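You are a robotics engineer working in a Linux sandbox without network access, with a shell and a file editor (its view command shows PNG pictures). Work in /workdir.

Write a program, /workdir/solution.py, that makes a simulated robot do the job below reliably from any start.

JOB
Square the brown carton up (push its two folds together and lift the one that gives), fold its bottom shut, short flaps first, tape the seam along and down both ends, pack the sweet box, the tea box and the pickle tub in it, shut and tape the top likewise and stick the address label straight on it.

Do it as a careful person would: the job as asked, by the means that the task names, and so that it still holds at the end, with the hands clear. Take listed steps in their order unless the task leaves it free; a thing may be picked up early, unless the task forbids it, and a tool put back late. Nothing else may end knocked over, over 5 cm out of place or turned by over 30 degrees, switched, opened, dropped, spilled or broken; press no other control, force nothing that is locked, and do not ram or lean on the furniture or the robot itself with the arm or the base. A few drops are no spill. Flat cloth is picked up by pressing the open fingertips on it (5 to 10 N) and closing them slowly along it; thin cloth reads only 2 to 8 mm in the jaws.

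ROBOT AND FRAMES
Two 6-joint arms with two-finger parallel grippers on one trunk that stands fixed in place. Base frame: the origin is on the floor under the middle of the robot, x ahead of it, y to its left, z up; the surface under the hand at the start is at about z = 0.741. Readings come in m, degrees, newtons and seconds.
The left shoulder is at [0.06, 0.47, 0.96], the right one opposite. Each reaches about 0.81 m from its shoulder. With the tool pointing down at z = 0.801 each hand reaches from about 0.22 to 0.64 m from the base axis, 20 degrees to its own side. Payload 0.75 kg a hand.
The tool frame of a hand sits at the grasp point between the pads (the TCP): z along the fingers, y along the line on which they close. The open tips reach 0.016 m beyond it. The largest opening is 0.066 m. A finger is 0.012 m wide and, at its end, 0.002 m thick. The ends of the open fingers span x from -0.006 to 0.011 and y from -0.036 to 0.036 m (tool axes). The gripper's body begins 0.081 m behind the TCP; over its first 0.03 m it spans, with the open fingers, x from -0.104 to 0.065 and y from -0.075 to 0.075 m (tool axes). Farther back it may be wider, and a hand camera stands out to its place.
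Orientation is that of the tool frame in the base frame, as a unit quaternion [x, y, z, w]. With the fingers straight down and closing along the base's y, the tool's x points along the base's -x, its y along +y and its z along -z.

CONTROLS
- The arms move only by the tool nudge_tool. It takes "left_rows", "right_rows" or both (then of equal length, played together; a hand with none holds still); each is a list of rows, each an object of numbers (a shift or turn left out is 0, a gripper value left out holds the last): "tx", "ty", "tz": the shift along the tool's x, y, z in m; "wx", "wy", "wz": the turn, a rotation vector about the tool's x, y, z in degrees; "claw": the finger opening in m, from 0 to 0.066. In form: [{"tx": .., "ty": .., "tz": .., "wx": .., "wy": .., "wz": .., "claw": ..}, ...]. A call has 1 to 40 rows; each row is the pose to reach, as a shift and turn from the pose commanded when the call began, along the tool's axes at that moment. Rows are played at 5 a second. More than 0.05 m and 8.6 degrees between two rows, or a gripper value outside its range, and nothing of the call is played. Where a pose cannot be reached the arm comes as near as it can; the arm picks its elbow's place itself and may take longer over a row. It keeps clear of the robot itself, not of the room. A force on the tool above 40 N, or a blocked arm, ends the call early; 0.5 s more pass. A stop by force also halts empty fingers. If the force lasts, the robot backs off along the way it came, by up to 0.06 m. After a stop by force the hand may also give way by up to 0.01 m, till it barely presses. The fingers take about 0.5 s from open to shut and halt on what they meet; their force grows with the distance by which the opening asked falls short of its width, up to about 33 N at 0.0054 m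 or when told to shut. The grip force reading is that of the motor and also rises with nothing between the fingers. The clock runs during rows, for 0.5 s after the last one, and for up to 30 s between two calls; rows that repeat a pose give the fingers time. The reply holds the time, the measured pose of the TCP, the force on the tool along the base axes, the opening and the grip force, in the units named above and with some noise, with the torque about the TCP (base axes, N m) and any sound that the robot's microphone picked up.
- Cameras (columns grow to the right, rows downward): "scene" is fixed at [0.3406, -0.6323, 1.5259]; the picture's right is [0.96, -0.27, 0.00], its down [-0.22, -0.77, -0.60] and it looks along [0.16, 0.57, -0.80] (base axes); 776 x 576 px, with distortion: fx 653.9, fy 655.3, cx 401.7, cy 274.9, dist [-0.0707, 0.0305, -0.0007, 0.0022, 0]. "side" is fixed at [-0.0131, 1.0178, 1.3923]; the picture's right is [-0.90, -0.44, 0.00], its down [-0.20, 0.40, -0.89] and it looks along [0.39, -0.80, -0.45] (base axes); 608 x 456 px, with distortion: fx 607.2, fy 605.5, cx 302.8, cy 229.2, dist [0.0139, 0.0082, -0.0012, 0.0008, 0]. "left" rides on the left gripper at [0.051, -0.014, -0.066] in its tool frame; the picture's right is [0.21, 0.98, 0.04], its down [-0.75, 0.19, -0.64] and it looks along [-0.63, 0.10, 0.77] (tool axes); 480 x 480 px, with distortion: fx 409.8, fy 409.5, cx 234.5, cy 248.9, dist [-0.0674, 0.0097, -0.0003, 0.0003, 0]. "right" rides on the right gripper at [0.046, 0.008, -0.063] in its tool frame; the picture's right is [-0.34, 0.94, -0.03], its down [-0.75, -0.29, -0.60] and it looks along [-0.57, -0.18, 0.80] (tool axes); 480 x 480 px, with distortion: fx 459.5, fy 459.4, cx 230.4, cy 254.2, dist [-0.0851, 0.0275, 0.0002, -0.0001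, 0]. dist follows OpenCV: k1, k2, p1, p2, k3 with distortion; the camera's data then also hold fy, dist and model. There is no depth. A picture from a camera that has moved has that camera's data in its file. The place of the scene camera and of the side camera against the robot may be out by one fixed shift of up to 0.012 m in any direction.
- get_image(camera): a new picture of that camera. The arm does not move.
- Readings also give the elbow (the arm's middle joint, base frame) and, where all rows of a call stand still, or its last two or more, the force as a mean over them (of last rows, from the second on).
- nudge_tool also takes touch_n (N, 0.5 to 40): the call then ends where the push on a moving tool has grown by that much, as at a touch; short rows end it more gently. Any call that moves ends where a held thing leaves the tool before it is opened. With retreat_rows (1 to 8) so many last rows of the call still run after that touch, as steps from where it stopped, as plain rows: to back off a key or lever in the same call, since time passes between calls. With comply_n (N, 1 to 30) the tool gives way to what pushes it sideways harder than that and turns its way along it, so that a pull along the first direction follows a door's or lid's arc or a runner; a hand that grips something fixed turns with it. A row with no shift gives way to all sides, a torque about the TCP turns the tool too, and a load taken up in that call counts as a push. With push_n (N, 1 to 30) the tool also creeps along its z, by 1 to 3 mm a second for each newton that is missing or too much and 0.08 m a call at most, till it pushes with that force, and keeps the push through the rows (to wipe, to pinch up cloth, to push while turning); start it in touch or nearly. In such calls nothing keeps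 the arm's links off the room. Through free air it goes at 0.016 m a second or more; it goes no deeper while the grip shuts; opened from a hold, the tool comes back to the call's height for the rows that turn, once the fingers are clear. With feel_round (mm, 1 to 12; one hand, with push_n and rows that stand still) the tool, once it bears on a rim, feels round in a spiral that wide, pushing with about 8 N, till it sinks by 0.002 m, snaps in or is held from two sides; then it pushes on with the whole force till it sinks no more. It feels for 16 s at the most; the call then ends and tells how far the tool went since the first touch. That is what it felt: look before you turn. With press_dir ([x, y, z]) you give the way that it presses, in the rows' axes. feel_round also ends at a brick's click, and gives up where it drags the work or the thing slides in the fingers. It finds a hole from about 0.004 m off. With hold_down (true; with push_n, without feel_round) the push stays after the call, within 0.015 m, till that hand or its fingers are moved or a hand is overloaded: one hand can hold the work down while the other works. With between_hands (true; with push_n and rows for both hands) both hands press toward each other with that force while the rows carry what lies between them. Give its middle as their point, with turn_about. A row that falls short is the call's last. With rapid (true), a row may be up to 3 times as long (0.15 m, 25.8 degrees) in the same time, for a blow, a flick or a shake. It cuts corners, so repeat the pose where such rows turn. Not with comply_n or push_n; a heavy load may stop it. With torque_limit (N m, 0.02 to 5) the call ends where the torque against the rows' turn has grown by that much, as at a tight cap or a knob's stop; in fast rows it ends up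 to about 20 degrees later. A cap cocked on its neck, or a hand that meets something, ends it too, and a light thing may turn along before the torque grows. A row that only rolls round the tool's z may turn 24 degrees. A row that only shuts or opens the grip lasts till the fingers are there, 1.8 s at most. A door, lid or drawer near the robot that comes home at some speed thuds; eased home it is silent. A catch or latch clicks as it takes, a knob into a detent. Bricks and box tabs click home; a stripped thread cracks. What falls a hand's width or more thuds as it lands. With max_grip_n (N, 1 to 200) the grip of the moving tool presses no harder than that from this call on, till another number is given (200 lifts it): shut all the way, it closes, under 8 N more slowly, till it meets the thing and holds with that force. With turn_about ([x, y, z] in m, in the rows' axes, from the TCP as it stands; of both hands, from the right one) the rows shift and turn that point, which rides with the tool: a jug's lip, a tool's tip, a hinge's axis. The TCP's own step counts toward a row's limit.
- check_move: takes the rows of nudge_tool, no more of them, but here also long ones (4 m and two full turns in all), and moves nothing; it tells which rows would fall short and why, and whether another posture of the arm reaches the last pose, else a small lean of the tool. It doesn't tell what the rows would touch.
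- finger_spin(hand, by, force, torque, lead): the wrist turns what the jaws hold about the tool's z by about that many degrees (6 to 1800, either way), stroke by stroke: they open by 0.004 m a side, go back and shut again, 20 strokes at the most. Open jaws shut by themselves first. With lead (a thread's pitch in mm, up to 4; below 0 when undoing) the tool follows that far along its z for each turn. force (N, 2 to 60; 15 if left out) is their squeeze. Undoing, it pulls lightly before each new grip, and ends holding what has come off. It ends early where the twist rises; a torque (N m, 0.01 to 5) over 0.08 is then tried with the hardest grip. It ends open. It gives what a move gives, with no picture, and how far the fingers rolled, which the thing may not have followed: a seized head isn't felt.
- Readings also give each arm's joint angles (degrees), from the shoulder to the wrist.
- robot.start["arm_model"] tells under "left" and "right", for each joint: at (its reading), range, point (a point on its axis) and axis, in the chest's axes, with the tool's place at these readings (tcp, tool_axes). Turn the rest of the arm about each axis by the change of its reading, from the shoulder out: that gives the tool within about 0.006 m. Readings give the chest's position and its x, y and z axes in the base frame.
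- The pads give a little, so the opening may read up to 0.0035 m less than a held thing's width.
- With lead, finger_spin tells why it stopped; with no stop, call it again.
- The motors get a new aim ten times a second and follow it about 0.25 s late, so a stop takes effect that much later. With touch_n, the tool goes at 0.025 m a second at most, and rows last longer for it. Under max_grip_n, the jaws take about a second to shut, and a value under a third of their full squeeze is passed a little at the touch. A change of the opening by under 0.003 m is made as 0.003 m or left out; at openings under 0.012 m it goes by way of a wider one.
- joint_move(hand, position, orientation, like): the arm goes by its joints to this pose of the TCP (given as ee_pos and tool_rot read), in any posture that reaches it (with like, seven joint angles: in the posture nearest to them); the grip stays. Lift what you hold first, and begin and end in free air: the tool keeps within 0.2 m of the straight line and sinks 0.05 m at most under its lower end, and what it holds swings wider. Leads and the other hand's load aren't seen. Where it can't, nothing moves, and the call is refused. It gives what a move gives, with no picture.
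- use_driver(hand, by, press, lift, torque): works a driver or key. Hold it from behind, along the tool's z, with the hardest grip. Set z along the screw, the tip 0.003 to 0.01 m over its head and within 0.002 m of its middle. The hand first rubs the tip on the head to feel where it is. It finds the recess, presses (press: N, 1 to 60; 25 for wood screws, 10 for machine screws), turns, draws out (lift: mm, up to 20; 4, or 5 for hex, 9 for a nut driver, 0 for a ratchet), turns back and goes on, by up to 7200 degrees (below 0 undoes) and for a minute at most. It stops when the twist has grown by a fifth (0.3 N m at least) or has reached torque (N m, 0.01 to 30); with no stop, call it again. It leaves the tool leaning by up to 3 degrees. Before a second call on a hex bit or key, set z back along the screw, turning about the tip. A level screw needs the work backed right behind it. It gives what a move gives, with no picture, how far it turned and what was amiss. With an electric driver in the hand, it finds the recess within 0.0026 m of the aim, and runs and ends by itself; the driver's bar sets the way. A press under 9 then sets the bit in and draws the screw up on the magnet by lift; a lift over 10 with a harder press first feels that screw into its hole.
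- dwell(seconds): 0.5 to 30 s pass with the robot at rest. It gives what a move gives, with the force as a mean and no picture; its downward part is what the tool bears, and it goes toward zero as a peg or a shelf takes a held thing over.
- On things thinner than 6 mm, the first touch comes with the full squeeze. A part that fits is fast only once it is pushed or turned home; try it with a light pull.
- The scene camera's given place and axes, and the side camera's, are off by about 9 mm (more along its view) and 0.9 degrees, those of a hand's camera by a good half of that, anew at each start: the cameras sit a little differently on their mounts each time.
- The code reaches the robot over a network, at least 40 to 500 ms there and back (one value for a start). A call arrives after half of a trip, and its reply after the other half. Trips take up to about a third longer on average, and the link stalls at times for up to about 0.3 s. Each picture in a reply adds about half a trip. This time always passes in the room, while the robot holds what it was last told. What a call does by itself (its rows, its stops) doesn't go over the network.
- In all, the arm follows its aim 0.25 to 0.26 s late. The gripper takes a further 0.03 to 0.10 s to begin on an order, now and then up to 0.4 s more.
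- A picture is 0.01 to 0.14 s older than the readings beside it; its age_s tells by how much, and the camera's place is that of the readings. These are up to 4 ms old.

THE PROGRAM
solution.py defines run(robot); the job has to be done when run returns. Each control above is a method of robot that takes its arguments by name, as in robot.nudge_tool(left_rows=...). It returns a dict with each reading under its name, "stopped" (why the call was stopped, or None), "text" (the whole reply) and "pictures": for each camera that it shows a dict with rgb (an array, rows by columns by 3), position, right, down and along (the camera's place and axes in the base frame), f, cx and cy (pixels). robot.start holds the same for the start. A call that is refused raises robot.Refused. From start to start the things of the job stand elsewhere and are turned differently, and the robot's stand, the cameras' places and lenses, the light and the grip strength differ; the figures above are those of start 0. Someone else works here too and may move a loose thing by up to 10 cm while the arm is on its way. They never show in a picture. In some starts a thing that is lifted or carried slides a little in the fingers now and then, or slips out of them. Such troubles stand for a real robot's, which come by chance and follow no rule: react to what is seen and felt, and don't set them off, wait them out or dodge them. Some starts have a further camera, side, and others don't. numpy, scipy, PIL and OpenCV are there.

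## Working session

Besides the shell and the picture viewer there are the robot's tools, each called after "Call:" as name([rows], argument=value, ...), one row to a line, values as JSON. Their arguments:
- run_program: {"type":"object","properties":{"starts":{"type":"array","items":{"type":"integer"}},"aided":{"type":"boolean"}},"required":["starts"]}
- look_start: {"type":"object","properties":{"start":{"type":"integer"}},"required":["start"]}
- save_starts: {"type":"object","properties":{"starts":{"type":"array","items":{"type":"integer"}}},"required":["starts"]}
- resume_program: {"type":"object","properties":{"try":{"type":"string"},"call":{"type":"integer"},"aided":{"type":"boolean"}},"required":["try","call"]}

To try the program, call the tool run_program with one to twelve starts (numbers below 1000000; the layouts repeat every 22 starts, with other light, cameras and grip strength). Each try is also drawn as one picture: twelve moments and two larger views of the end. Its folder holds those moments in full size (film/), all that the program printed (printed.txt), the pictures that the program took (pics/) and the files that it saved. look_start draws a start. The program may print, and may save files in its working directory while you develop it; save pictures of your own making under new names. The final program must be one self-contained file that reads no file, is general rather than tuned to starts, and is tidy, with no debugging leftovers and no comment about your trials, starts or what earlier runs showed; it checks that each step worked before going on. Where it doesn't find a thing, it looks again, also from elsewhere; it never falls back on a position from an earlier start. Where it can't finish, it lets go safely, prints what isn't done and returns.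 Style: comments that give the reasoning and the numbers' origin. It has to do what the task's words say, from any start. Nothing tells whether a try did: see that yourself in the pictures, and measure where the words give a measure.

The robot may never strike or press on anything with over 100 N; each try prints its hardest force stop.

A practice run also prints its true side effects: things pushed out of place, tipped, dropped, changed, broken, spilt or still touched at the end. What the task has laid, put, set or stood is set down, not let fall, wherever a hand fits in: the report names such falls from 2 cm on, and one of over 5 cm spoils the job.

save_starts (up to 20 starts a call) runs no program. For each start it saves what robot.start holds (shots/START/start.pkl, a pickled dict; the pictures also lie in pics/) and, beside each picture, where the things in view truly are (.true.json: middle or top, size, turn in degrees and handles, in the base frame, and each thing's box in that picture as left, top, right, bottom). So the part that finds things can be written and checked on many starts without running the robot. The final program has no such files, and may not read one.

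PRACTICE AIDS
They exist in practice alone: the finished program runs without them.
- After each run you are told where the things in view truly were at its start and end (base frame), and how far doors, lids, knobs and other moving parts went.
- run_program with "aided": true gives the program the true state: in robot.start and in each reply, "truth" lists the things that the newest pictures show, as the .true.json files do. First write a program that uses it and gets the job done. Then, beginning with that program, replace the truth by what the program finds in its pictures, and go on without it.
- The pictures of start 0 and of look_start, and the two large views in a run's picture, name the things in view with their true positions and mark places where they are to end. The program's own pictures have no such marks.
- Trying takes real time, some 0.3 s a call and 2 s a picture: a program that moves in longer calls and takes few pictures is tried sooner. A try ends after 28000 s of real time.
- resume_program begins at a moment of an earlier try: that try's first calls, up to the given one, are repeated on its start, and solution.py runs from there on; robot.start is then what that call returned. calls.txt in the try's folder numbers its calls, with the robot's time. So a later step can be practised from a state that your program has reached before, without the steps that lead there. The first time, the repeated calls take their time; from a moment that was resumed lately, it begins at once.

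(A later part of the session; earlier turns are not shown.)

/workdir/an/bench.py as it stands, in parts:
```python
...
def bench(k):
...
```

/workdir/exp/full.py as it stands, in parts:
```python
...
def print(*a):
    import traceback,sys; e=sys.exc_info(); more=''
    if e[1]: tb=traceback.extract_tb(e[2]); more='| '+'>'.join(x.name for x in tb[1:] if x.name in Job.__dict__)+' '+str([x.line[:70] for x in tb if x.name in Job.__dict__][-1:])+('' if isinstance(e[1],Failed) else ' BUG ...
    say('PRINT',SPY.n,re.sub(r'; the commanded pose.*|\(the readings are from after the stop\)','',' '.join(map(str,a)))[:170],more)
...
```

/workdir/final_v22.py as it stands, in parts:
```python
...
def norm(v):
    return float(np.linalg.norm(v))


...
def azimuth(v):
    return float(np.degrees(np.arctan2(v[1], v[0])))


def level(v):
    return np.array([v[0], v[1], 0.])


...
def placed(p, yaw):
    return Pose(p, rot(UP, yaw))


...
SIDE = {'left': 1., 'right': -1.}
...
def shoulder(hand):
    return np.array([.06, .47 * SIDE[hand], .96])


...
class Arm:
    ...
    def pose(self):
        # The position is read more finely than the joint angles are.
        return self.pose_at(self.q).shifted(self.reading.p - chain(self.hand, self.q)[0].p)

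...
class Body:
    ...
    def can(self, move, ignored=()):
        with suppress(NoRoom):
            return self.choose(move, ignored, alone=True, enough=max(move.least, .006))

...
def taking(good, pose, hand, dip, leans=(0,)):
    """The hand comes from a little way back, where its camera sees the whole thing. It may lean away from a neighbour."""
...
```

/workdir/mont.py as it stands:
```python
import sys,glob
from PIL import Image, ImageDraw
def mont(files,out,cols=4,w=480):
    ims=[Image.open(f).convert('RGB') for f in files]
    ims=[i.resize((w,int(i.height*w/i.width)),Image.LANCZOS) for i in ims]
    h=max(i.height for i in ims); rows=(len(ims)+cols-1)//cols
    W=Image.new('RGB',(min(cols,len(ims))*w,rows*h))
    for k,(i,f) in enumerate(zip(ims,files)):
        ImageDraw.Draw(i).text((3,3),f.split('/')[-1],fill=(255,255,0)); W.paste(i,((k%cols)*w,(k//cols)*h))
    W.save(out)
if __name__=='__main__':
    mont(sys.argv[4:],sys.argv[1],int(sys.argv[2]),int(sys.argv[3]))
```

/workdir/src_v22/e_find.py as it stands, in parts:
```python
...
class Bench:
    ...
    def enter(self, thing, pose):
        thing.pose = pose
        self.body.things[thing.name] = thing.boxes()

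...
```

```bash
cd /workdir && grep -n "TAKING_DIPS\|PACKING_DIPS\|LEANS" src/*.py | head -30; grep -n "def good_hold" -B12 -A50 src/f_moves.py; cat an/bench.py; sed -n 1,134p src/g_plan.py
```

```text
src/f_moves.py:391:TAKING_DIPS = (75, 62, 50, 40)          # the flatter the hand, the farther it reaches
src/f_moves.py:392:PACKING_DIPS = (78, 72, 66)
src/f_moves.py:393:LEANS = (0, 10, -10, 18, -18)
src/f_moves.py:415:def packing(lid, good, place, dips=PACKING_DIPS, least=-.006):
src/g_plan.py:158:        handy = enough(map(reached, (PACKING_DIPS[0], TAKING_DIPS[0]))) and reached(PACKING_DIPS[-1])
src/h_job.py:165:        above, over, hold = self.approach(good, lambda: taking(good, good.pose, arm.hand, dip, LEANS))
src/h_job.py:182:        for dip in filter(lambda dip: self.body.can(taking(good, good.pose, arm.hand, dip, LEANS)), TAKING_DIPS):
src/h_job.py:200:            return self.body.can(taking(good, pose, 'left', TAKING_DIPS[1]))
src/h_job.py:228:            return [dip for dip in PACKING_DIPS if body.can(taking(good, good.pose, 'left', dip, LEANS)) and body.can(packing(lid, good, place, [dip]))]
src/h_job.py:237:        dip = body.choose(packing(lid, good, place, dips() or PACKING_DIPS), alone=True)[2]
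384-        options.append((cost, [way[0].back(.025), *way, way[-1].back(.025)], [-SIDE[hand] * axle.R[:, 1] for axle, _, _ in stages]))
385-    return Move(hand, 0. if hand == 'left' else OPEN, options, CARD)
386-
387-
388-# ------------------------------------------------------------------------ goods and label
389-
390-GENTLE = 10.                            # N: holds the goods, and light cartons bear it
391-TAKING_DIPS = (75, 62, 50, 40)          # the flatter the hand, the farther it reaches
392-PACKING_DIPS = (78, 72, 66)
393-LEANS = (0, 10, -10, 18, -18)
394-
395-
396:def good_hold(good, dip):
397-    """The hand's hold in the axes of a packet or tub: across its width, the camera toward the arm."""
398-    return with_tip(UP * (good.size[2] - .019) + EX * .012 * cosd(dip), pointing(EX, dip, 180))
399-
400-
401-def alike(good, pose):
402-    """All poses in which the thing looks as it does in this one."""
403-    return [pose @ placed((0, 0, 0), turn) for turn in np.arange(0, 360, good.period)]
404-
405-
406-def taking(good, pose, hand, dip, leans=(0,)):
407-    """The hand comes from a little way back, where its camera sees the whole thing. It may lean away from a neighbour."""
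408-    options = []
409-    for same, lean in itertools.product(alike(good, pose), leans):
410-        hold = same @ good_hold(good, dip).turned(EX, lean, UP * (good.size[2] - .019))
411-        options.append((abs(lean) * .002, [lifted(hold, .07).shifted(-.04 * (sind(dip) + cosd(dip)) * same.R[:, 0]), lifted(hold, .035), hold]))
412-    return Move(hand, OPEN, options, [good.name], ['table'], least=0.)
413-
414-
415-def packing(lid, good, place, dips=PACKING_DIPS, least=-.006):
416-    """Place -1 and 1 are the carton's ends, 0 its middle. The goods go along the right wall, which leaves room for the camera.
417-
418-    The gripper is nearly as wide as the carton is long, so it leans to set a packet down at an end, on its inner edge first.
419-    It may brush the flaps, which yield.
420-    """
421-    options = []
422-    for dip, play, lean in itertools.product(dips, (.007, .016, .028), (20, 24) if place else (0,)):
423-        floor = lid @ [place * (.038 + good.size[1] / 2), (good.size[0] - WIDTH) / 2 + play, BOARD * (.5 + abs(place)) - 2 * CREASE[FRONT]]
424-        low = (placed(floor, azimuth(-lid.R[:, 1])) @ good_hold(good, dip)).turned(lid.R[:, 1], -place * lean, floor - lid.R[:, 0] * place * good.size[1] / 2)
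425-        over = low.shifted(lid.R @ [-place * .012, .006, .06])
426-        options.append((lean * 2e-4 - dip * 2e-4, [over.shifted(lid.R @ [-place * .02, .02, .13]), over, low], dip))
427-    return Move('left', good.size[1], options, [good.name], ['table'], least=least)
428-
429-
430-PINCH = .016            # how far the fingers reach over the label's free end
431-LABEL_SIDE = .03        # the leaflet shows it beside the seam, lengthwise
432-
433-
434-def label_axes(pitch, swerve, roll):
435-    """Tool axes, in the label's, with the jaws' faces parallel to its width."""
436-    return rot(EY, pitch) @ pointing(heading(swerve), 0, roll)
437-
438-
439-def laying_label(lid, swerve, roll):
440-    """The label's far end touches down first; the hand then swings down about it, and at last slides off its near end."""
441-    points = [np.array([.057 - .096 * cosd(up), LABEL_SIDE, .004 + .096 * sind(up)]) for up in (43, 33, 23, 13, 3)]
442-    points = [points[0] + .04 * UP, *points, points[-1] + [-.035, 0, .007], points[-1] + [-.055, 0, .035]]
443-    options = [(abs(pitch - 30) * 4e-4, [lid @ with_tip(point, label_axes(pitch, swerve, roll)) for point in points]) for pitch in (30, 36)]
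444-    return Move('left', 0., options, touches=CARD)
445-
446-
from dev import *
FURN=pickle.load(open('/workdir/an/furn.pkl','rb'))
FIX=pickle.load(open('/workdir/an/tables.pkl','rb'))
def bench(k):
    T=LAY[k]; b=Body(Rb(shot(0))); B=Bench(b); Z=B.height; x=FIX.get(k,FURN[k][1]); B.table=placed((x[0],x[1],Z),x[2])
    b.things['table']=[Box(Pose(),(.1,1.3),(-1.2,1),(.6,Z))]; b.things['counter']=[Box(B.table,(.15,.29),(.025,.17),(0,.05))]; B.places=B.table@np.concatenate([block(np.arange(.05, .4, .025), np.arange(-.5, -.05, .025), (0,)),block(np.arange(.06,.43,.02),np.arange(.09,.38,.025),(0,))])
    x=FURN[k][2]; b.things['leaflet']=[Box(placed((x[0],x[1],Z),x[2])@Pose(R=rot(EY,-62)),(0,.3),(-.212,.212),(-.16,.002))]
    P=lambda n,d=0:placed(np.r_[T[n]['centre'][:2],Z],T[n]['yaw']+d)
    flat=Carton(P('brown carton').shifted(UP*BOARD))
    for g in B.goods: g.size=np.array(T[g.name]['size']); B.enter(g,P(g.name))
    B.enter(B.label,P('address label',90)); B.enter(B.gun,P('red tape gun') if 'red tape gun' in T else placed(np.r_[(flat.pose@[.39,0,0])[:2],Z],T['brown carton']['yaw']+100))
    B.carton=flat; b.things['carton']=flat.boxes()
    return b,B


# ======================================================================== where to work

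GRID = np.array([.02, .02, 7.5])        # steps between the spots that are tried: x, y and turn


class Plan:
    """The spots on the table at which the stages of the job are within reach and have room.

    The goods do not count as obstacles: those that are in the way are put aside.
    """

    def __init__(self, bench):
        self.bench, self.body = bench, bench.body
        self.loose = [*CARD, *(good.name for good in bench.goods)]
        self.swept = []             # boxes that the hands and the carton will pass through
        self.offset = np.zeros(3)   # of the grid of spots, in its steps

    def spots(self, x, y, yaw, spans=(.12, .2, 30)):
        """Spots round the given one, the nearest first."""
        steps = itertools.product(*(range(-n, n + 1) for n in np.round(spans / GRID).astype(int)))
        return [placed((x + dx, y + dy, self.bench.height), yaw + turn) for dx, dy, turn in (sorted(steps, key=norm) + self.offset) * GRID]

    def room_for(self, boxes):
        return self.body.solids(without=['table', *self.loose]).distance(np.concatenate([box.skin(.04) for box in boxes])).min()

    def stands_free(self, boxes, overhang, gap):
        return min((self.bench.table.inv() @ box.skin(.04))[:, 0].min() for box in boxes) > -overhang and self.room_for(boxes) > gap

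    def check_way(self, shapes):
        if not all(self.room_for(shape.boxes()) > .008 for shape in shapes[::-1]):
            raise NoRoom('something is in the way of the carton')
        return shapes

    def passage(self, carton, spot):
        """The standing carton's way to the spot. It swerves only if it gains room by that."""
        ways = [travelling(carton, standing(spot, carton.corner, carton.upper), swerve) for swerve in (0, .015, .03, .045)]
        return max(ways, key=lambda way: min(self.room_for([box for shape in way for box in shape.boxes()]), .025))

    def trial(self, cartons, moves, overhang, gap):
        """What is swept if the carton takes these shapes and the hands make these moves; None where they cannot."""
        swept = [box for carton in cartons for box in carton.boxes()]
        if not self.stands_free(swept, overhang, gap):
            return None
        self.body.things['carton'] = swept
        try:
            paths = [(move, self.body.choose(move, self.loose[1:], alone=True, enough=.006)[0]) for move in moves]
        except Failed:
            return None
        return lambda: swept + [box for move, path in paths for q in path for box in
                                arm_boxes(move.hand, q, move.opening) + [b.moved(chain(move.hand, q)[0]) for b in move.load]]

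    def find(self, what, spots, cartons, moves, overhang, gap=.012):
        """Among the first spots that will do, the one from which the carton may stray farthest.

        Where that is less than 5 mm, spots between those of the grid are tried as well.
        """
        def will_do(spot):
            return self.trial(cartons(spot), moves(spot), overhang, gap)

        def forgives(spot, play):
            slips = [placed((x * play, y * play, 0), 0) @ spot @ placed((0, 0, 0), 300 * x * y * play) for x in (1, -1) for y in (1, -1)]
            return not play or all(self.trial(cartons(spot), moves(slip), overhang, gap + play) for slip in slips)

        def beside(spot):
            x, y, turn = self.body.chance.uniform(-.6, .6, 3) * GRID
            return spot @ placed((x, y, 0), turn)

        def roomiest(candidates, plays):
            found = None
            for spot in candidates:
                while plays and forgives(spot, plays[0]):
                    found, plays = spot, plays[1:]
                if not plays:
                    break
            return found

        first, again = itertools.tee(itertools.islice(filter(will_do, spots), 30))
        best = roomiest(first, [.005, .01, .014])
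        if best is None:
            tight = list(again)
            best = roomiest(itertools.chain(tight, filter(will_do, map(beside, (tight * 60)[:60]))), [0, .002, .004, .006])
        if best is None:
            raise Failed(f'there is no room on the table to {what}')
        self.swept += will_do(best)()
        return best

    def shutting(self, lid, rest):
        yield far_short(lid)
        yield steadying(lid)
        yield taping(lid, self.bench.gun)
        yield from (near_short(lid), wringing(lid, rest), far_long(lid, wrung(rest)), near_long(lid, rest))

    def squaring(self, spot):
        yield creasing(bent(spot, 90).lid)
        yield from (raising(None, spot), bending(spot))
        yield carrying(self.check_way(self.passage(bent(spot, 90), self.bottom)))

    def opening(self, spot, lifting):
        flat = self.bench.carton
        lying = flat.at(spot @ FLAT_MIDDLE.inv())
        self.check_way(marching(lying, self.bend, OPENED))
        yield from (popping(lying), stopping(lying), lifting(flat.at(lying.pose, OPENED), self.bend))
        yield from (dragging(flat, spot, hand) for hand in SIDE if not lies_at(flat, spot))

    def filling(self, spot):
        carton = standing(spot, upper=TOP)
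        self.check_way(tumbling(standing(self.bottom), carton))
        yield from (packing(carton.lid, good, place, least=0.) for good, place in zip(self.bench.goods, (1, -1, 0)))
        yield from (splaying(carton.lid, hand) for hand in SIDE)
        yield from (turning(standing(self.bottom), carton, hand) for hand in SIDE)

    def finishing(self, spot):
        carton = standing(spot, upper=TOP)
        yield from self.shutting(carton.lid, -45)
        yield carrying(self.check_way(self.passage(standing(self.fill, upper=TOP), spot)))
        carton.flaps = dict.fromkeys(carton.flaps, 90.)
        self.body.things['carton'] = carton.boxes()
        yield taking_label(self.bench.label, carton.lid, lambda move: self.body.can(move, self.loose[1:]))

    def make(self):
        """A spot that suits one stage may leave no room for a later one. Then the next attempt starts from other spots."""
        flat, self.swept = self.bench.carton, []
        try:
            self.find_spots()
        finally:
            self.bench.enter_carton(flat)
            self.offset = self.body.chance.uniform(-1.5, 1.5, 3)
        self.keep_out = Solids([b for b in self.swept if b.pose.p[2] - np.abs(b.pose.R[2]) @ b.half < self.bench.height + .07])

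    def find_spots(self):
        """The searches start where both arms reach best, with the seam pointing at the left shoulder."""
        bench, flat = self.bench, self.bench.carton
```

```bash
cd /workdir && ls v/e*.png; cat an/ends.py
```

```text
v/e0.png
v/e1.png
v/e2.png
"""ends.py RUN: per start the bottom tape pair, the top tape pair and the label picture"""
import sys,glob,os
from PIL import Image, ImageDraw
rows=[]
for d in sorted(glob.glob(f'/workdir/runs/{sys.argv[1]}_start*')):
    if 'packed, taped' not in open(d+'/printed.txt').read(): continue
    P=sorted((int(os.path.basename(f).split('_')[0]),os.path.basename(f)[:-4].split('_')[1],f) for f in glob.glob(d+'/pics/*.png'))
    pairs=[(P[i][2],P[i+1][2],P[i][0]) for i in range(3,len(P)-2) if [p[1] for p in P[i-3:i+2]]==['right','left','scene','left','right'] and not(P[i+2][1]=='scene' and P[i+2][0]==P[i+1][0]+1 and 0)]
    pairs=[p for p in pairs if p[2]>200]
    bottom=[p for p in pairs if p[2]<pairs[-1][2]-170][-1]
    rows.append((d[-3:],[*bottom[:2],*pairs[-1][:2],[p for p in P if p[1]=='right' and p[0]>pairs[-1][2]+25][0][2]]))
w=290
for k in range(0,len(rows),4):
    W=Image.new('RGB',(5*w,len(rows[k:k+4])*w))
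    for r,(n,fs) in enumerate(rows[k:k+4]):
        for c,f in enumerate(fs):
            im=Image.open(f).convert('RGB').resize((w,w),Image.LANCZOS); ImageDraw.Draw(im).text((3,3),n+' '+os.path.basename(f),fill=(255,255,0)); W.paste(im,(c*w,r*w))
    W.save(f'/workdir/v/e{k//4}.png')
print(len(rows))
```

View /workdir/v/e0.png

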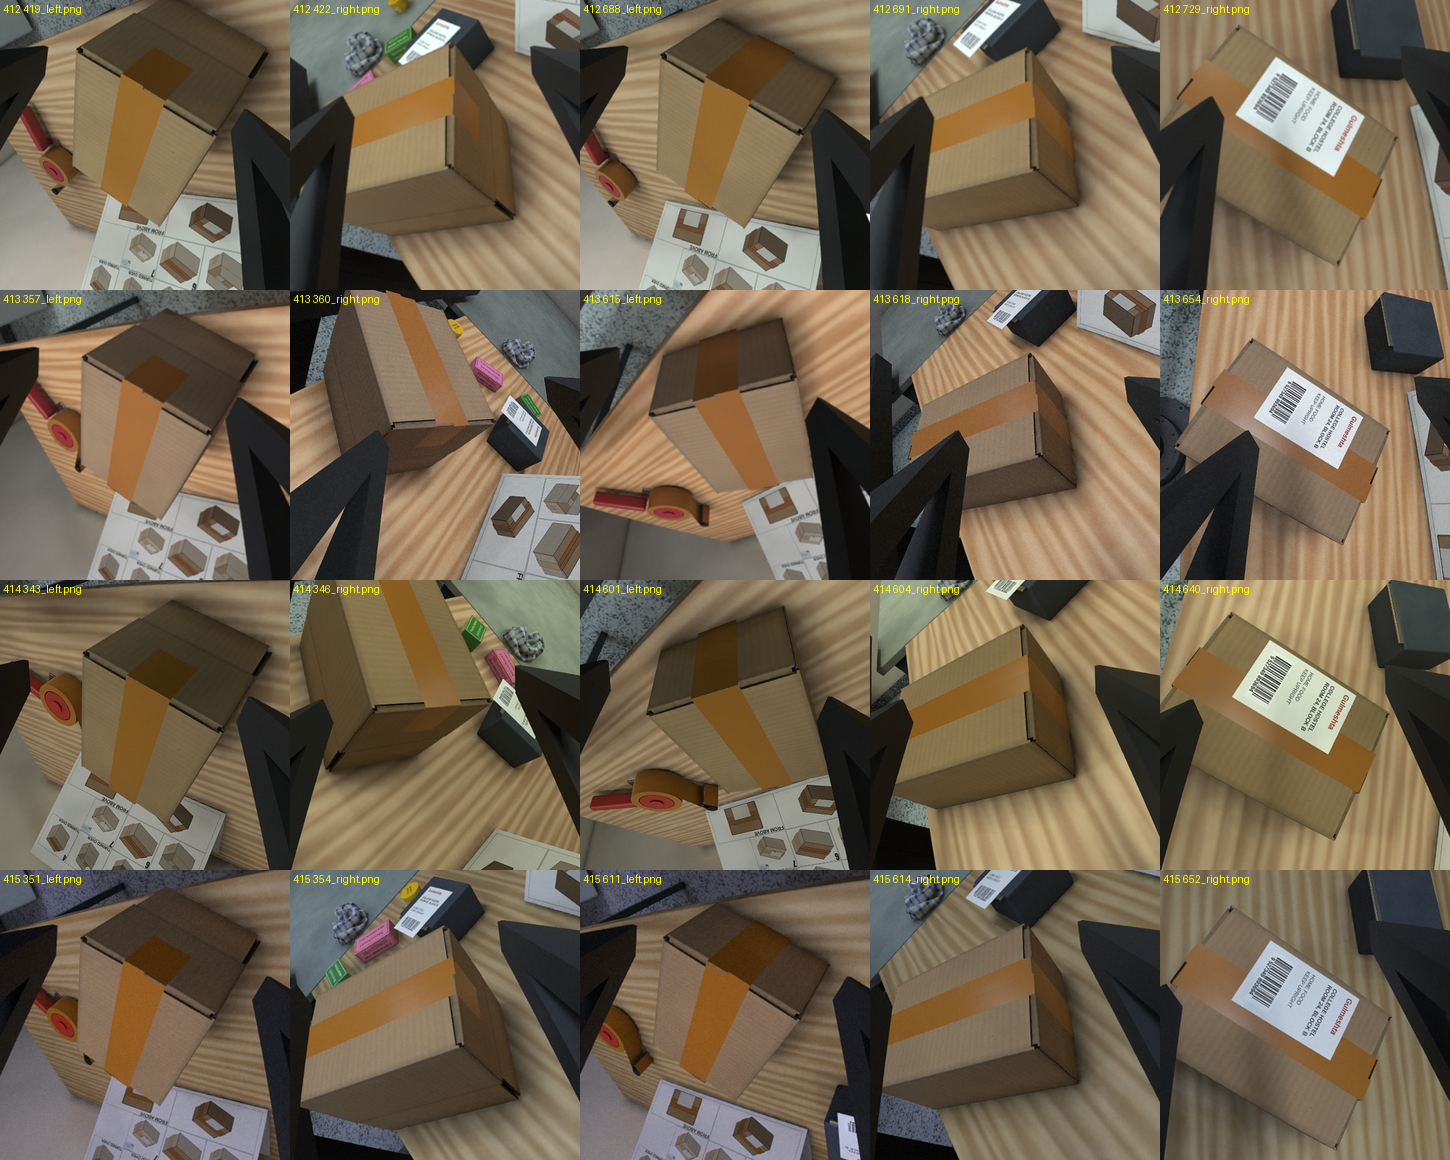

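View /workdir/v/e1.png

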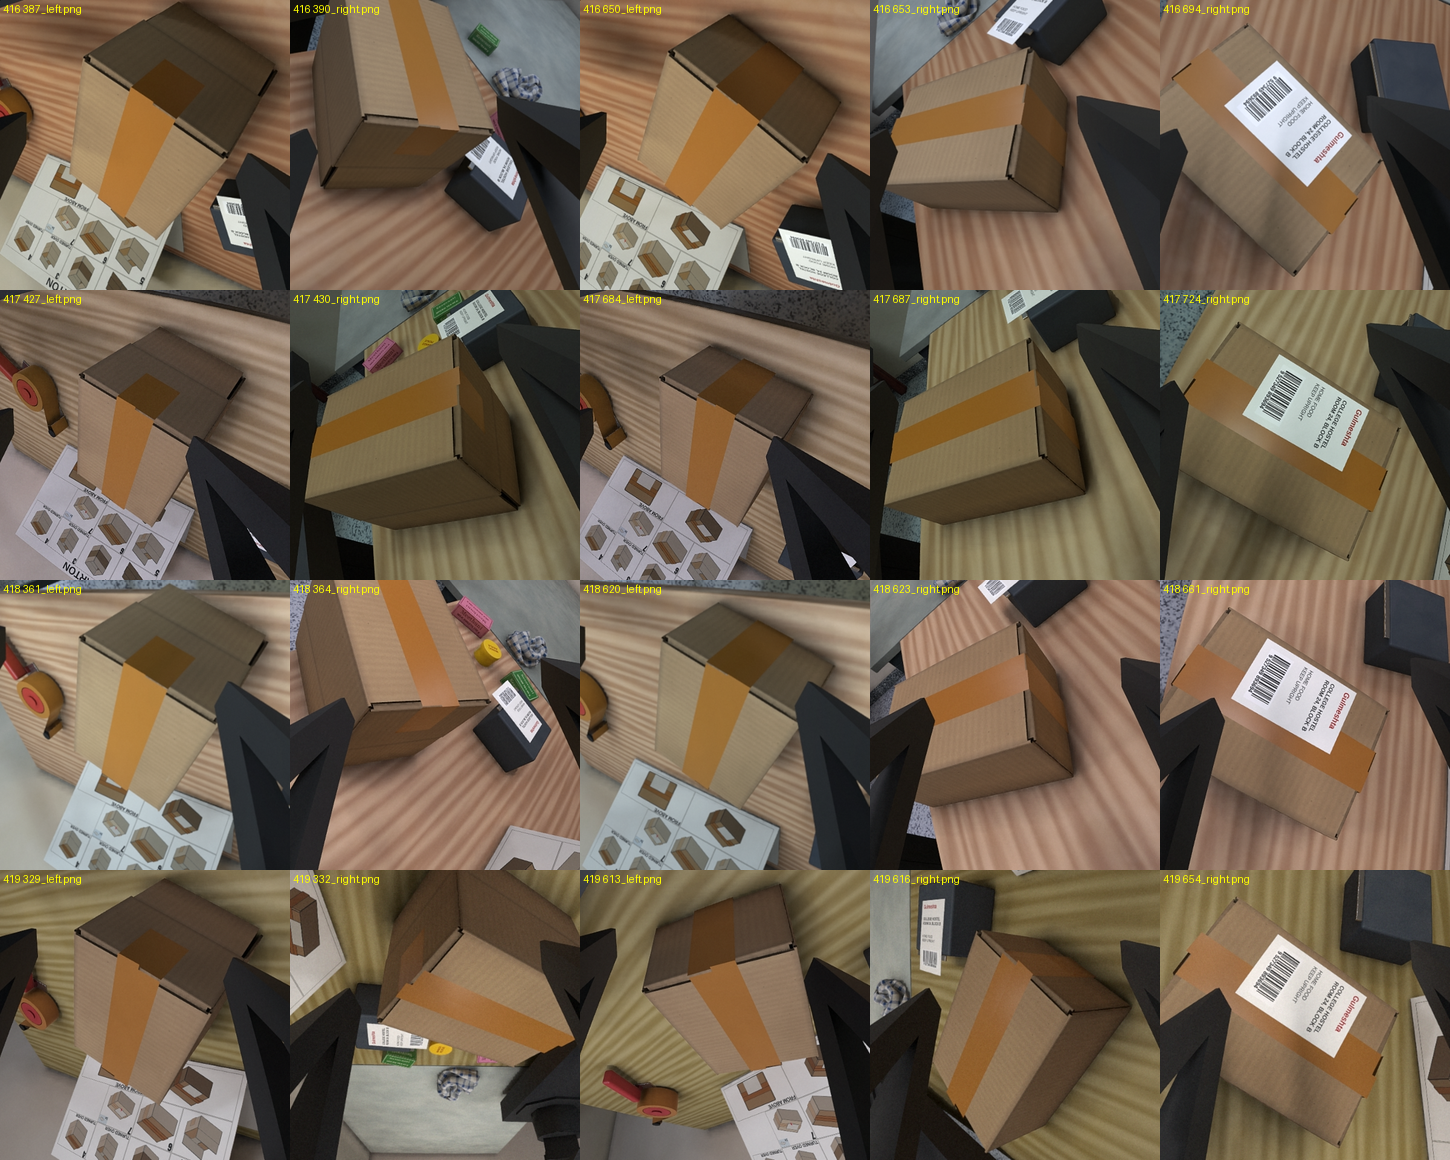

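View /workdir/v/e2.png

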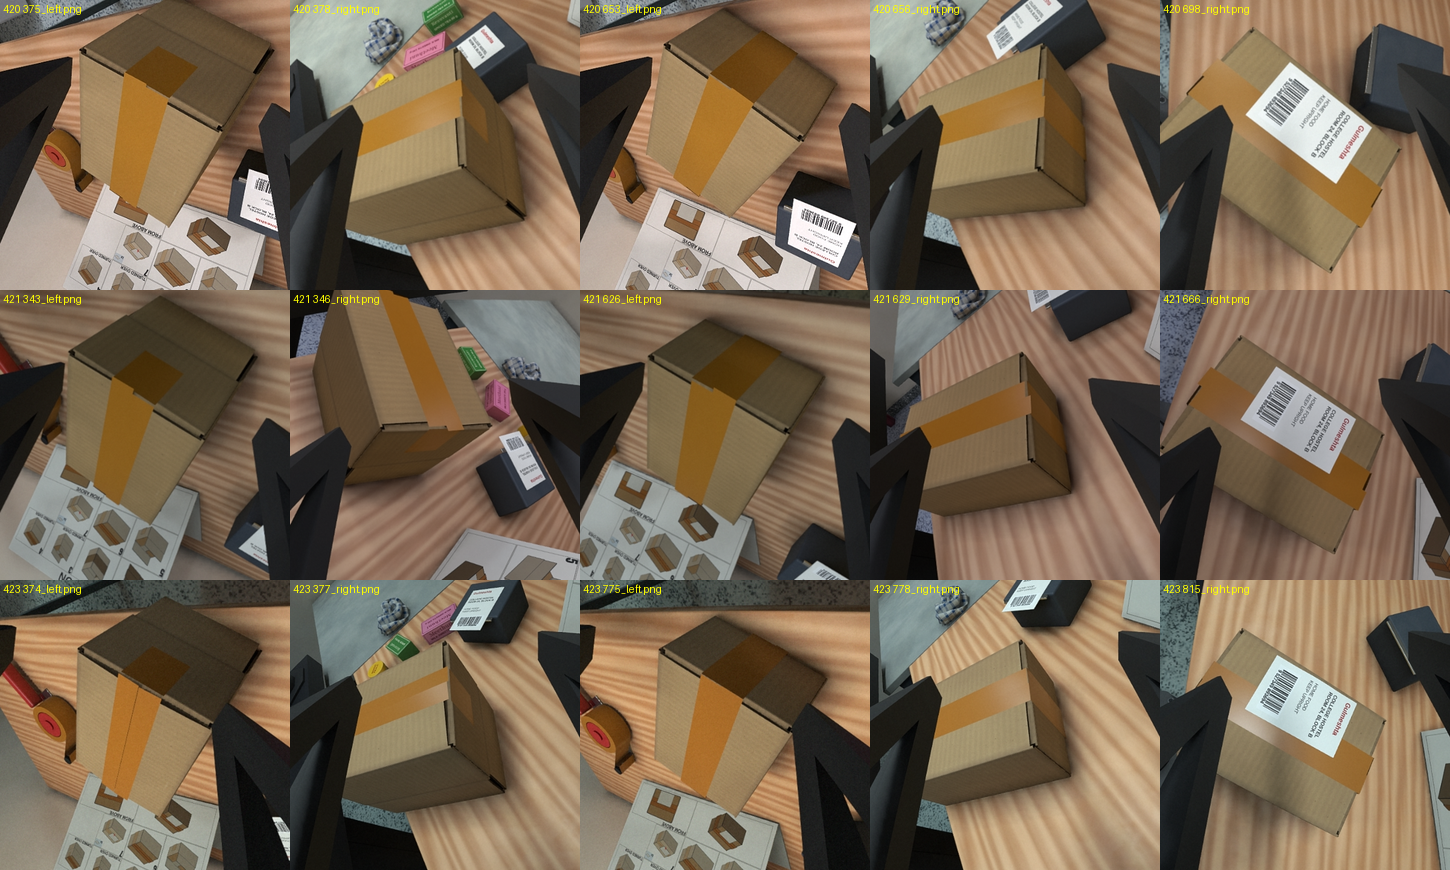

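```bash
cd /workdir; cat > an/far.py <<'E'
import dev
from dev import *
from an.bench import bench
b,B=bench(4); tea=B.goods[1]
B.enter(tea,placed((.701,.029,B.height),153))
for hand in SIDE:
    print(hand, 'dist', norm(level(tea.pose.p-shoulder(hand))), 'az', azimuth(tea.pose.p-shoulder(hand)))
    for dip in (75,62,50,40,32,25):
        row=[]
        for lean in (0,10,-10,18,-18,26,-26,34,-34):
            m=taking(tea,tea.pose,hand,dip,(lean,))
            r='Y' if b.can(m) else '.'
            if r=='.':
                for n in b.things:
                    if b.can(m,[n]): r=n[:4]
                if r=='.' and b.can(m,list(b.things)): r='many'
            row.append(f'{lean}:{r}')
        print(dip,*row)
print(list(b.things))
E
./py an/far.py; sed -n 1,60p src/c_things.py | head -5; grep -n "class Good" -A45 src/c_things.py; grep -n "def review" -A22 src/e_find.py; grep -n "def seek" -A28 src/e_find.py
```

```text
left dist 0.7780501269198534 az -34.52748630845379
75 0:. 10:. -10:. 18:. -18:. 26:. -26:. 34:. -34:.
62 0:. 10:. -10:. 18:. -18:. 26:. -26:. 34:. -34:.
50 0:. 10:. -10:. 18:. -18:. 26:. -26:. 34:. -34:.
40 0:. 10:. -10:. 18:. -18:. 26:. -26:. 34:. -34:.
32 0:. 10:. -10:. 18:. -18:. 26:. -26:. 34:. -34:.
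25 0:. 10:. -10:. 18:. -18:. 26:. -26:. 34:. -34:.
right dist 0.8123312132375562 az 37.89972810195156
75 0:. 10:. -10:. 18:. -18:. 26:. -26:. 34:. -34:.
62 0:. 10:. -10:. 18:. -18:. 26:. -26:. 34:. -34:.
50 0:. 10:. -10:. 18:. -18:. 26:. -26:. 34:. -34:.
40 0:. 10:. -10:. 18:. -18:. 26:. -26:. 34:. -34:.
32 0:. 10:. -10:. 18:. -18:. 26:. -26:. 34:. -34:.
25 0:. 10:. -10:. 18:. -18:. 26:. -26:. 34:. -34:.
['table', 'counter', 'leaflet', 'sweet box', 'tea box', 'pickle tub', 'address label', 'tape gun', 'carton']


# ======================================================================== the things

# The carton is a stock size: inside length and width, board, flap length, gap beside a flap.
172:    def review(self, goods, arm):
173-        """Someone may have moved the goods. Those that the scene camera does not show in their places are looked for."""
174-        views = self.sight.overview()
175-        for good in goods:
176-            if not any(view.sees(good.pose @ good.top()).mean() > .5 and self.lies_still(good, view) for view in views):
177-                self.seek(good, arm)
178-
179-    def gun_overturned(self, arm):
180-        """Find the gun after a fall. If it lies on its hub, it is entered by its handle as though it lay the right way up."""
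181-        gun, sight = self.gun, self.sight
182-        with suppress(Failed):
183-            self.seek(gun, arm)
184-            if sight.share(sight.look(arm, gun.pose @ gun.hub, .3, dip=75), gun.colour, gun.pose @ disc(gun.hub, .025)) > .75:
185-                return False
186-        handle = Handle(gun.name, gun.colour, (.12, .018, .043))
187-        handle.pose = gun.pose
188-        self.seek(handle, arm)
189-        view = sight.look(arm, handle.pose.p, .33, dip=75)
190-
191-        def warmth(pose):
192-            """Beyond one end of the handle there is wood, beyond the other the gun's steel side."""
193-            return np.nan_to_num(sight.tones(view, pose @ disc(np.array([.005, -.017, .055]), .012))[:, 1:], nan=.2).sum()
194-
156:    def seek(self, thing, arm, views=()):
157-        """Look for the thing where it was last, then from higher up and all over the table."""
158-        if views and self.spot(thing, views):
159-            return
160-        views = []
161-        looks = [(arm, thing.pose @ thing.middle, *way) for way in ((.33, 0, 65), (.42, 25, 55))] if thing.pose else []
162-        for hand in (arm, self.body.other(arm)):
163-            looks += [(hand, np.array([x, y * SIDE[hand.hand], self.height]), .45, swerve, 60)
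164-                      for x, y, swerve in ((.42, .2, -20), (.55, .1, 20), (.35, .05, 0), (.5, .4, 0), (.4, .6, 0))]
165-        for look in looks:
166-            with suppress(NoRoom):
167-                views = [self.sight.look(*look), *views[:1]]
168-                if self.spot(thing, views + self.sight.overview()):
169-                    return
170-        raise Failed(f'the {thing.name} is nowhere to be seen')
171-
172-    def review(self, goods, arm):
173-        """Someone may have moved the goods. Those that the scene camera does not show in their places are looked for."""
174-        views = self.sight.overview()
175-        for good in goods:
176-            if not any(view.sees(good.pose @ good.top()).mean() > .5 and self.lies_still(good, view) for view in views):
177-                self.seek(good, arm)
178-
179-    def gun_overturned(self, arm):
180-        """Find the gun after a fall. If it lies on its hub, it is entered by its handle as though it lay the right way up."""
181-        gun, sight = self.gun, self.sight
182-        with suppress(Failed):
183-            self.seek(gun, arm)
184-            if sight.share(sight.look(arm, gun.pose @ gun.hub, .3, dip=75), gun.colour, gun.pose @ disc(gun.hub, .025)) > .75:
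```

```bash
cd /workdir && sed -n 120,260p src/a_geom.py; sed -n 90,186p src/c_things.py
```

```text
    def shifted(self, v):
        return Pose(self.p + v, self.R)

    def back(self, distance):
        """Drawn back along its own z."""
        return self.shifted(-distance * self.R[:, 2])

    def turned(self, axis, deg, about):
        R = rot(axis, deg)
        return Pose(about + R @ (self.p - about), R @ self.R)

    def toward(self, other, share):
        return Pose(self.p + share * (other.p - self.p), self.R @ from_vec(share * to_vec(self.R.T @ other.R)))

    def angle_to(self, other):
        return float(np.degrees(np.arccos(np.clip((np.sum(self.R * other.R) - 1) / 2, -1, 1))))


def placed(p, yaw):
    return Pose(p, rot(UP, yaw))


def between(poses, step, turn):
    """The poses, filled in so that no two neighbours differ by more than step (m) and turn (degrees)."""
    out = [poses[0]]
    for a, b in zip(poses, poses[1:]):
        n = int(np.ceil(max(norm(b.p - a.p) / step, a.angle_to(b) / turn, 1.) - 1e-6))
        out += [a.toward(b, k / n) for k in range(1, n)] + [b]
    return out


class Box:
    """A block, given by its extents along the axes of a pose."""

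    def __init__(self, pose, x, y, z):
        low, high = np.sort([x, y, z], axis=1).T
        self.pose, self.half = Pose(pose @ ((low + high) / 2), pose.R), (high - low) / 2

    def moved(self, pose):
        return Box(pose @ self.pose, *zip(-self.half, self.half))

    def skin(self, step=.016):
        """Points that cover the faces."""
        ticks = [np.linspace(-h, h, int(np.ceil(2 * h / step)) + 1) for h in self.half]
        grid = np.stack(np.meshgrid(*ticks), -1).reshape(-1, 3)
        return self.pose @ grid[(np.abs(grid) > self.half - 1e-9).any(1)]


def skin_of(boxes):
    return np.concatenate([b.skin(.025) for b in boxes]) if boxes else None


class Solids:
    """Several boxes, stacked for quick distances."""

    def __init__(self, boxes):
        self.R = np.concatenate([b.pose.R.T for b in boxes]).astype(np.float32)
        self.offset = np.concatenate([b.pose.p @ b.pose.R for b in boxes]).astype(np.float32)[:, None]
        self.half = np.concatenate([b.half for b in boxes]).astype(np.float32)[:, None]

    def distance(self, points):
        """Signed distance of each point from the nearest box."""
        d = (np.abs(self.R @ points.T.astype(np.float32) - self.offset) - self.half).reshape(-1, 3, len(points))
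        return (np.sqrt((np.maximum(d, 0) ** 2).sum(1)) + np.minimum(d.max(1), 0)).min(0)

    def hide(self, eye, points, grown=0.):
        """Whether a box, grown by so much, lies between the eye and each point."""
        start, half = self.R @ eye[:, None] - self.offset, self.half + grown
        way = self.R @ (points - eye).T + 1e-12
        a, b = ((s * half - start) / way for s in (-1, 1))
        enter, leave = np.minimum(a, b).reshape(-1, 3, len(points)).max(1), np.maximum(a, b).reshape(-1, 3, len(points)).min(1)
        return ((enter < leave) & (enter > 0) & (enter < 1)).any(0)


# ======================================================================== the robot's build

# Link lengths and joint ranges are those of robot.start["arm_model"]. The three wrist axes meet in
# one point, so the joint angles for a pose follow in closed form.
SIDE = {'left': 1., 'right': -1.}
UPPER_ARM, FOREARM, HAND = np.hypot(.3, .06), .3, .2
CRANK = np.arctan2(.06, .3)
JOINT_LOW = np.radians([-175, -104, 2, -175, -105, -175])
JOINT_HIGH = np.radians([175, 70, 178, 175, 126, 175])
OPEN = .066
TIP = np.array([.0045, 0., .0155])          # middle of the fingers' ends, in tool axes

# The gripper's body in tool axes, measured in pictures: rail, camera, its bracket, the housing on
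# the other side (two steps), its bracket, motor, wrist.
BODY = [Box(Pose(), *extents) for extents in (
    ((-.022, .017), (-.076, .076), (-.100, -.076)),
    ((.040, .066), (-.028, .028), (-.096, -.064)),
    ((.015, .050), (-.020, .020), (-.108, -.085)),
    ((-.104, -.060), (-.024, .024), (-.111, -.092)),
    ((-.118, -.060), (-.024, .024), (-.138, -.111)),
    ((-.062, -.020), (-.015, .015), (-.138, -.110)),
    ((-.040, .020), (-.036, .036), (-.138, -.100)),
    ((-.030, .030), (-.040, .040), (-.225, -.138)))]
# A finger as three steps: x range, thickness, z range.
FINGER = (((-.008, .014), .010, (-.003, .016)), ((-.015, .018), .018, (-.021, -.003)), ((-.023, .021), .026, (-.076, -.021)))
TRUNK = [Box(Pose(), (-.4, .18), (-.6, .6), (.77, .835))] + [
    Box(Pose((.06, y, 0.)), (-.06, .08), (-.07, .07), (.83, .98)) for y in (-.47, .47)]


def shoulder(hand):
    return np.array([.06, .47 * SIDE[hand], .96])


def turn_y(a):
    c, s = np.cos(a), np.sin(a)
    return np.array([[c, 0, s], [0, 1, 0], [-s, 0, c]])


def turn_z(a):
    c, s = np.cos(a), np.sin(a)
    return np.array([[c, -s, 0], [s, c, 0], [0, 0, 1]])


def chain(hand, q):
    """The tool's pose, and a point on each joint's axis with that axis."""
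    s, base = -SIDE[hand], shoulder(hand)
    waist = turn_z(s * q[0])
    elbow = base + waist @ turn_y(q[1]) @ [.06, 0, .3]
    fore = waist @ turn_y(q[1] + q[2])
    wrist = elbow + FOREARM * fore[:, 2]
    rolled = fore @ turn_z(s * q[3])
    R = rolled @ turn_y(q[4]) @ turn_z(s * q[5])
    return (Pose(wrist + HAND * R[:, 2], R), np.array([base, base, elbow, wrist, wrist, wrist]),
            np.array([s * UP, waist[:, 1], waist[:, 1], s * fore[:, 2], rolled[:, 1], s * R[:, 2]]))


def inverse(hand, pose, flip):
    """Joint angles for a pose, elbow up, with the wrist bent one way or (flip) the other."""
    s, w = -SIDE[hand], pose.p - HAND * pose.R[:, 2] - shoulder(hand)
    d = norm(w)
    if not .1 < d < UPPER_ARM + FOREARM - 1e-3:
        return None
    waist, slant = np.arctan2(w[1], w[0]), np.arctan2(np.hypot(w[0], w[1]), w[2])
    q1 = slant - np.arccos((UPPER_ARM ** 2 + d * d - FOREARM ** 2) / (2 * UPPER_ARM * d)) - CRANK
    q2 = slant + np.arccos((FOREARM ** 2 + d * d - UPPER_ARM ** 2) / (2 * FOREARM * d)) - q1
    M = (turn_z(waist) @ turn_y(q1 + q2)).T @ pose.R
    k = -1. if flip else 1.


def block(x, y, z):
    return np.array(list(itertools.product(x, y, z)))


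def disc(centre, radius):
    return np.array([centre + radius * heading(a) for a in range(0, 360, 12)])


def drum(pose, radius, z):
    """A cylinder as four boxes."""
    return [Box(pose @ placed((0, 0, 0), a), (-.96 * radius, .96 * radius), (-.38 * radius, .38 * radius), z) for a in (0, 45, 90, 135)]


class Thing:
    """A loose thing, known by its colour. Its pose lies on the table under its middle."""

    period = 360.               # the turn after which it looks the same
    size_doubt = .003           # how far its size may be from the usual one
    roughness = .0028           # and its outline from the simple shape
    faint = 0                   # so many of its corners may not show in its colour
    home = None                 # once it is taken: where it lay, and the hand's way to lay it there and leave

    def __init__(self, name, colour, size):
        self.name, self.colour, self.size, self.pose = name, colour, np.array(size), None
        corners = self.corners(self.size)
        self.area, self.middle = size[0] * size[1], (corners.min(0) + corners.max(0)) / 2

    def top(self):
        """Points on top of the part by which it is taken."""
        return block(np.linspace(-.33, .33, 7), np.linspace(-.33, .33, 7), (1,)) * self.size

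    def boxes(self, pose=None):
        x, y, z = self.size
        return [Box(pose or self.pose, (-x / 2, x / 2), (-y / 2, y / 2), (0, z))]


class Packet(Thing):
    period = 180.

    def corners(self, size):
        return block((-.5, .5), (-.5, .5), (0, 1)) * size


class Tub(Thing):
    period, faint = 30., 30

    def corners(self, size):
        return np.concatenate([disc(UP * size[2] * h, size[0] * r) for h, r in ((0, .45), (.75, .5), (1, .5))])

    def boxes(self, pose=None):
        return drum(pose or self.pose, self.size[0] / 2, (0, self.size[2]))


class Label(Thing):
    """The label on its feeder; x points from its free end to the feeder's back."""

    period, size_doubt = 180., .0003

    def corners(self, size):
        return block((-.5, .5), (-.5, .5), (1,)) * size

    def boxes(self, pose=None):
        return [Box(pose or self.pose, (-.035, .087), (-.061, .061), (0, self.size[2])),
                Box(pose or self.pose, (-.057, 0), (-.038, .038), self.size[2] + np.array([-.002, 0]))]


class Gun(Thing):
    """The tape gun, lying on its side; x runs from the handle to the nose. Its red parts are the hub and the handle."""

    roughness, hub = .0036, np.array([.037, .0095, .056])

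    def corners(self, size):
        return np.concatenate([disc(self.hub, .037), block((-.153, -.03), (-.026, -.008), (.016, .043))])

    def top(self):
        return block(np.linspace(-.11, -.035, 12), (-.021, -.017, -.013), (.043,))

    def boxes(self, pose=None):
        pose = pose or self.pose
        return [Box(pose, (-.153, -.02), (-.027, -.007), (.012, .046)), Box(pose, (.09, .153), (-.062, .02), (0, .058)),
                *drum(pose @ Pose((.037, .0095, 0)), .055, (0, .055))]


class Handle(Thing):
    """The tape gun's handle by itself. It looks the same whichever side the gun lies on."""

    period, roughness, size_doubt = 180., .005, .005

    def corners(self, size):
        return block((-.5, .5), (-.5, .5), (.37, 1)) * size


def leaflet_sheet(x):
    """An A3 sheet that leans back, given by the middle and the heading of its lower edge, and the table's height."""
    return [Box(Pose((x[0], x[1], x[3]), rot(UP, x[2]) @ rot(EY, -62)), (0, .297), (-.21, .21), (0, .001))]
```

```bash
cd /workdir && sed -n 55,85p runs/107_start422/calls.txt | cut -c1-200; python3 mont.py v/m.png 4 380 runs/107_start422/pics/0{66_left,70_left,74_left,75_scene,79_left,83_left,99_scene}.png runs/107_start422/pics/1{03_left,07_left,11_left,12_scene,19_left}.png
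```

```text
55 87.9 s dwell
56 88.1 s get_image
57 90.1 s joint_move
58 91.3 s dwell
59 91.5 s get_image
60 94.1 s joint_move
61 95.4 s dwell
62 95.6 s get_image
63 115.0 s get_image
64 117.2 s joint_move
65 118.9 s joint_move
66 120.2 s dwell
67 120.4 s get_image
68 122.3 s nudge_tool
69 123.5 s dwell
70 123.8 s get_image
71 125.1 s nudge_tool
72 126.6 s nudge_tool
73 127.9 s nudge_tool
74 130.6 s nudge_tool
75 132.5 s nudge_tool
76 134.1 s joint_move
77 135.4 s joint_move
78 136.9 s nudge_tool
79 138.3 s nudge_tool
80 139.4 s nudge_tool
81 141.0 s nudge_tool
82 142.7 s nudge_tool
83 144.6 s nudge_tool
84 144.9 s get_image
85 146.9 s joint_move
```

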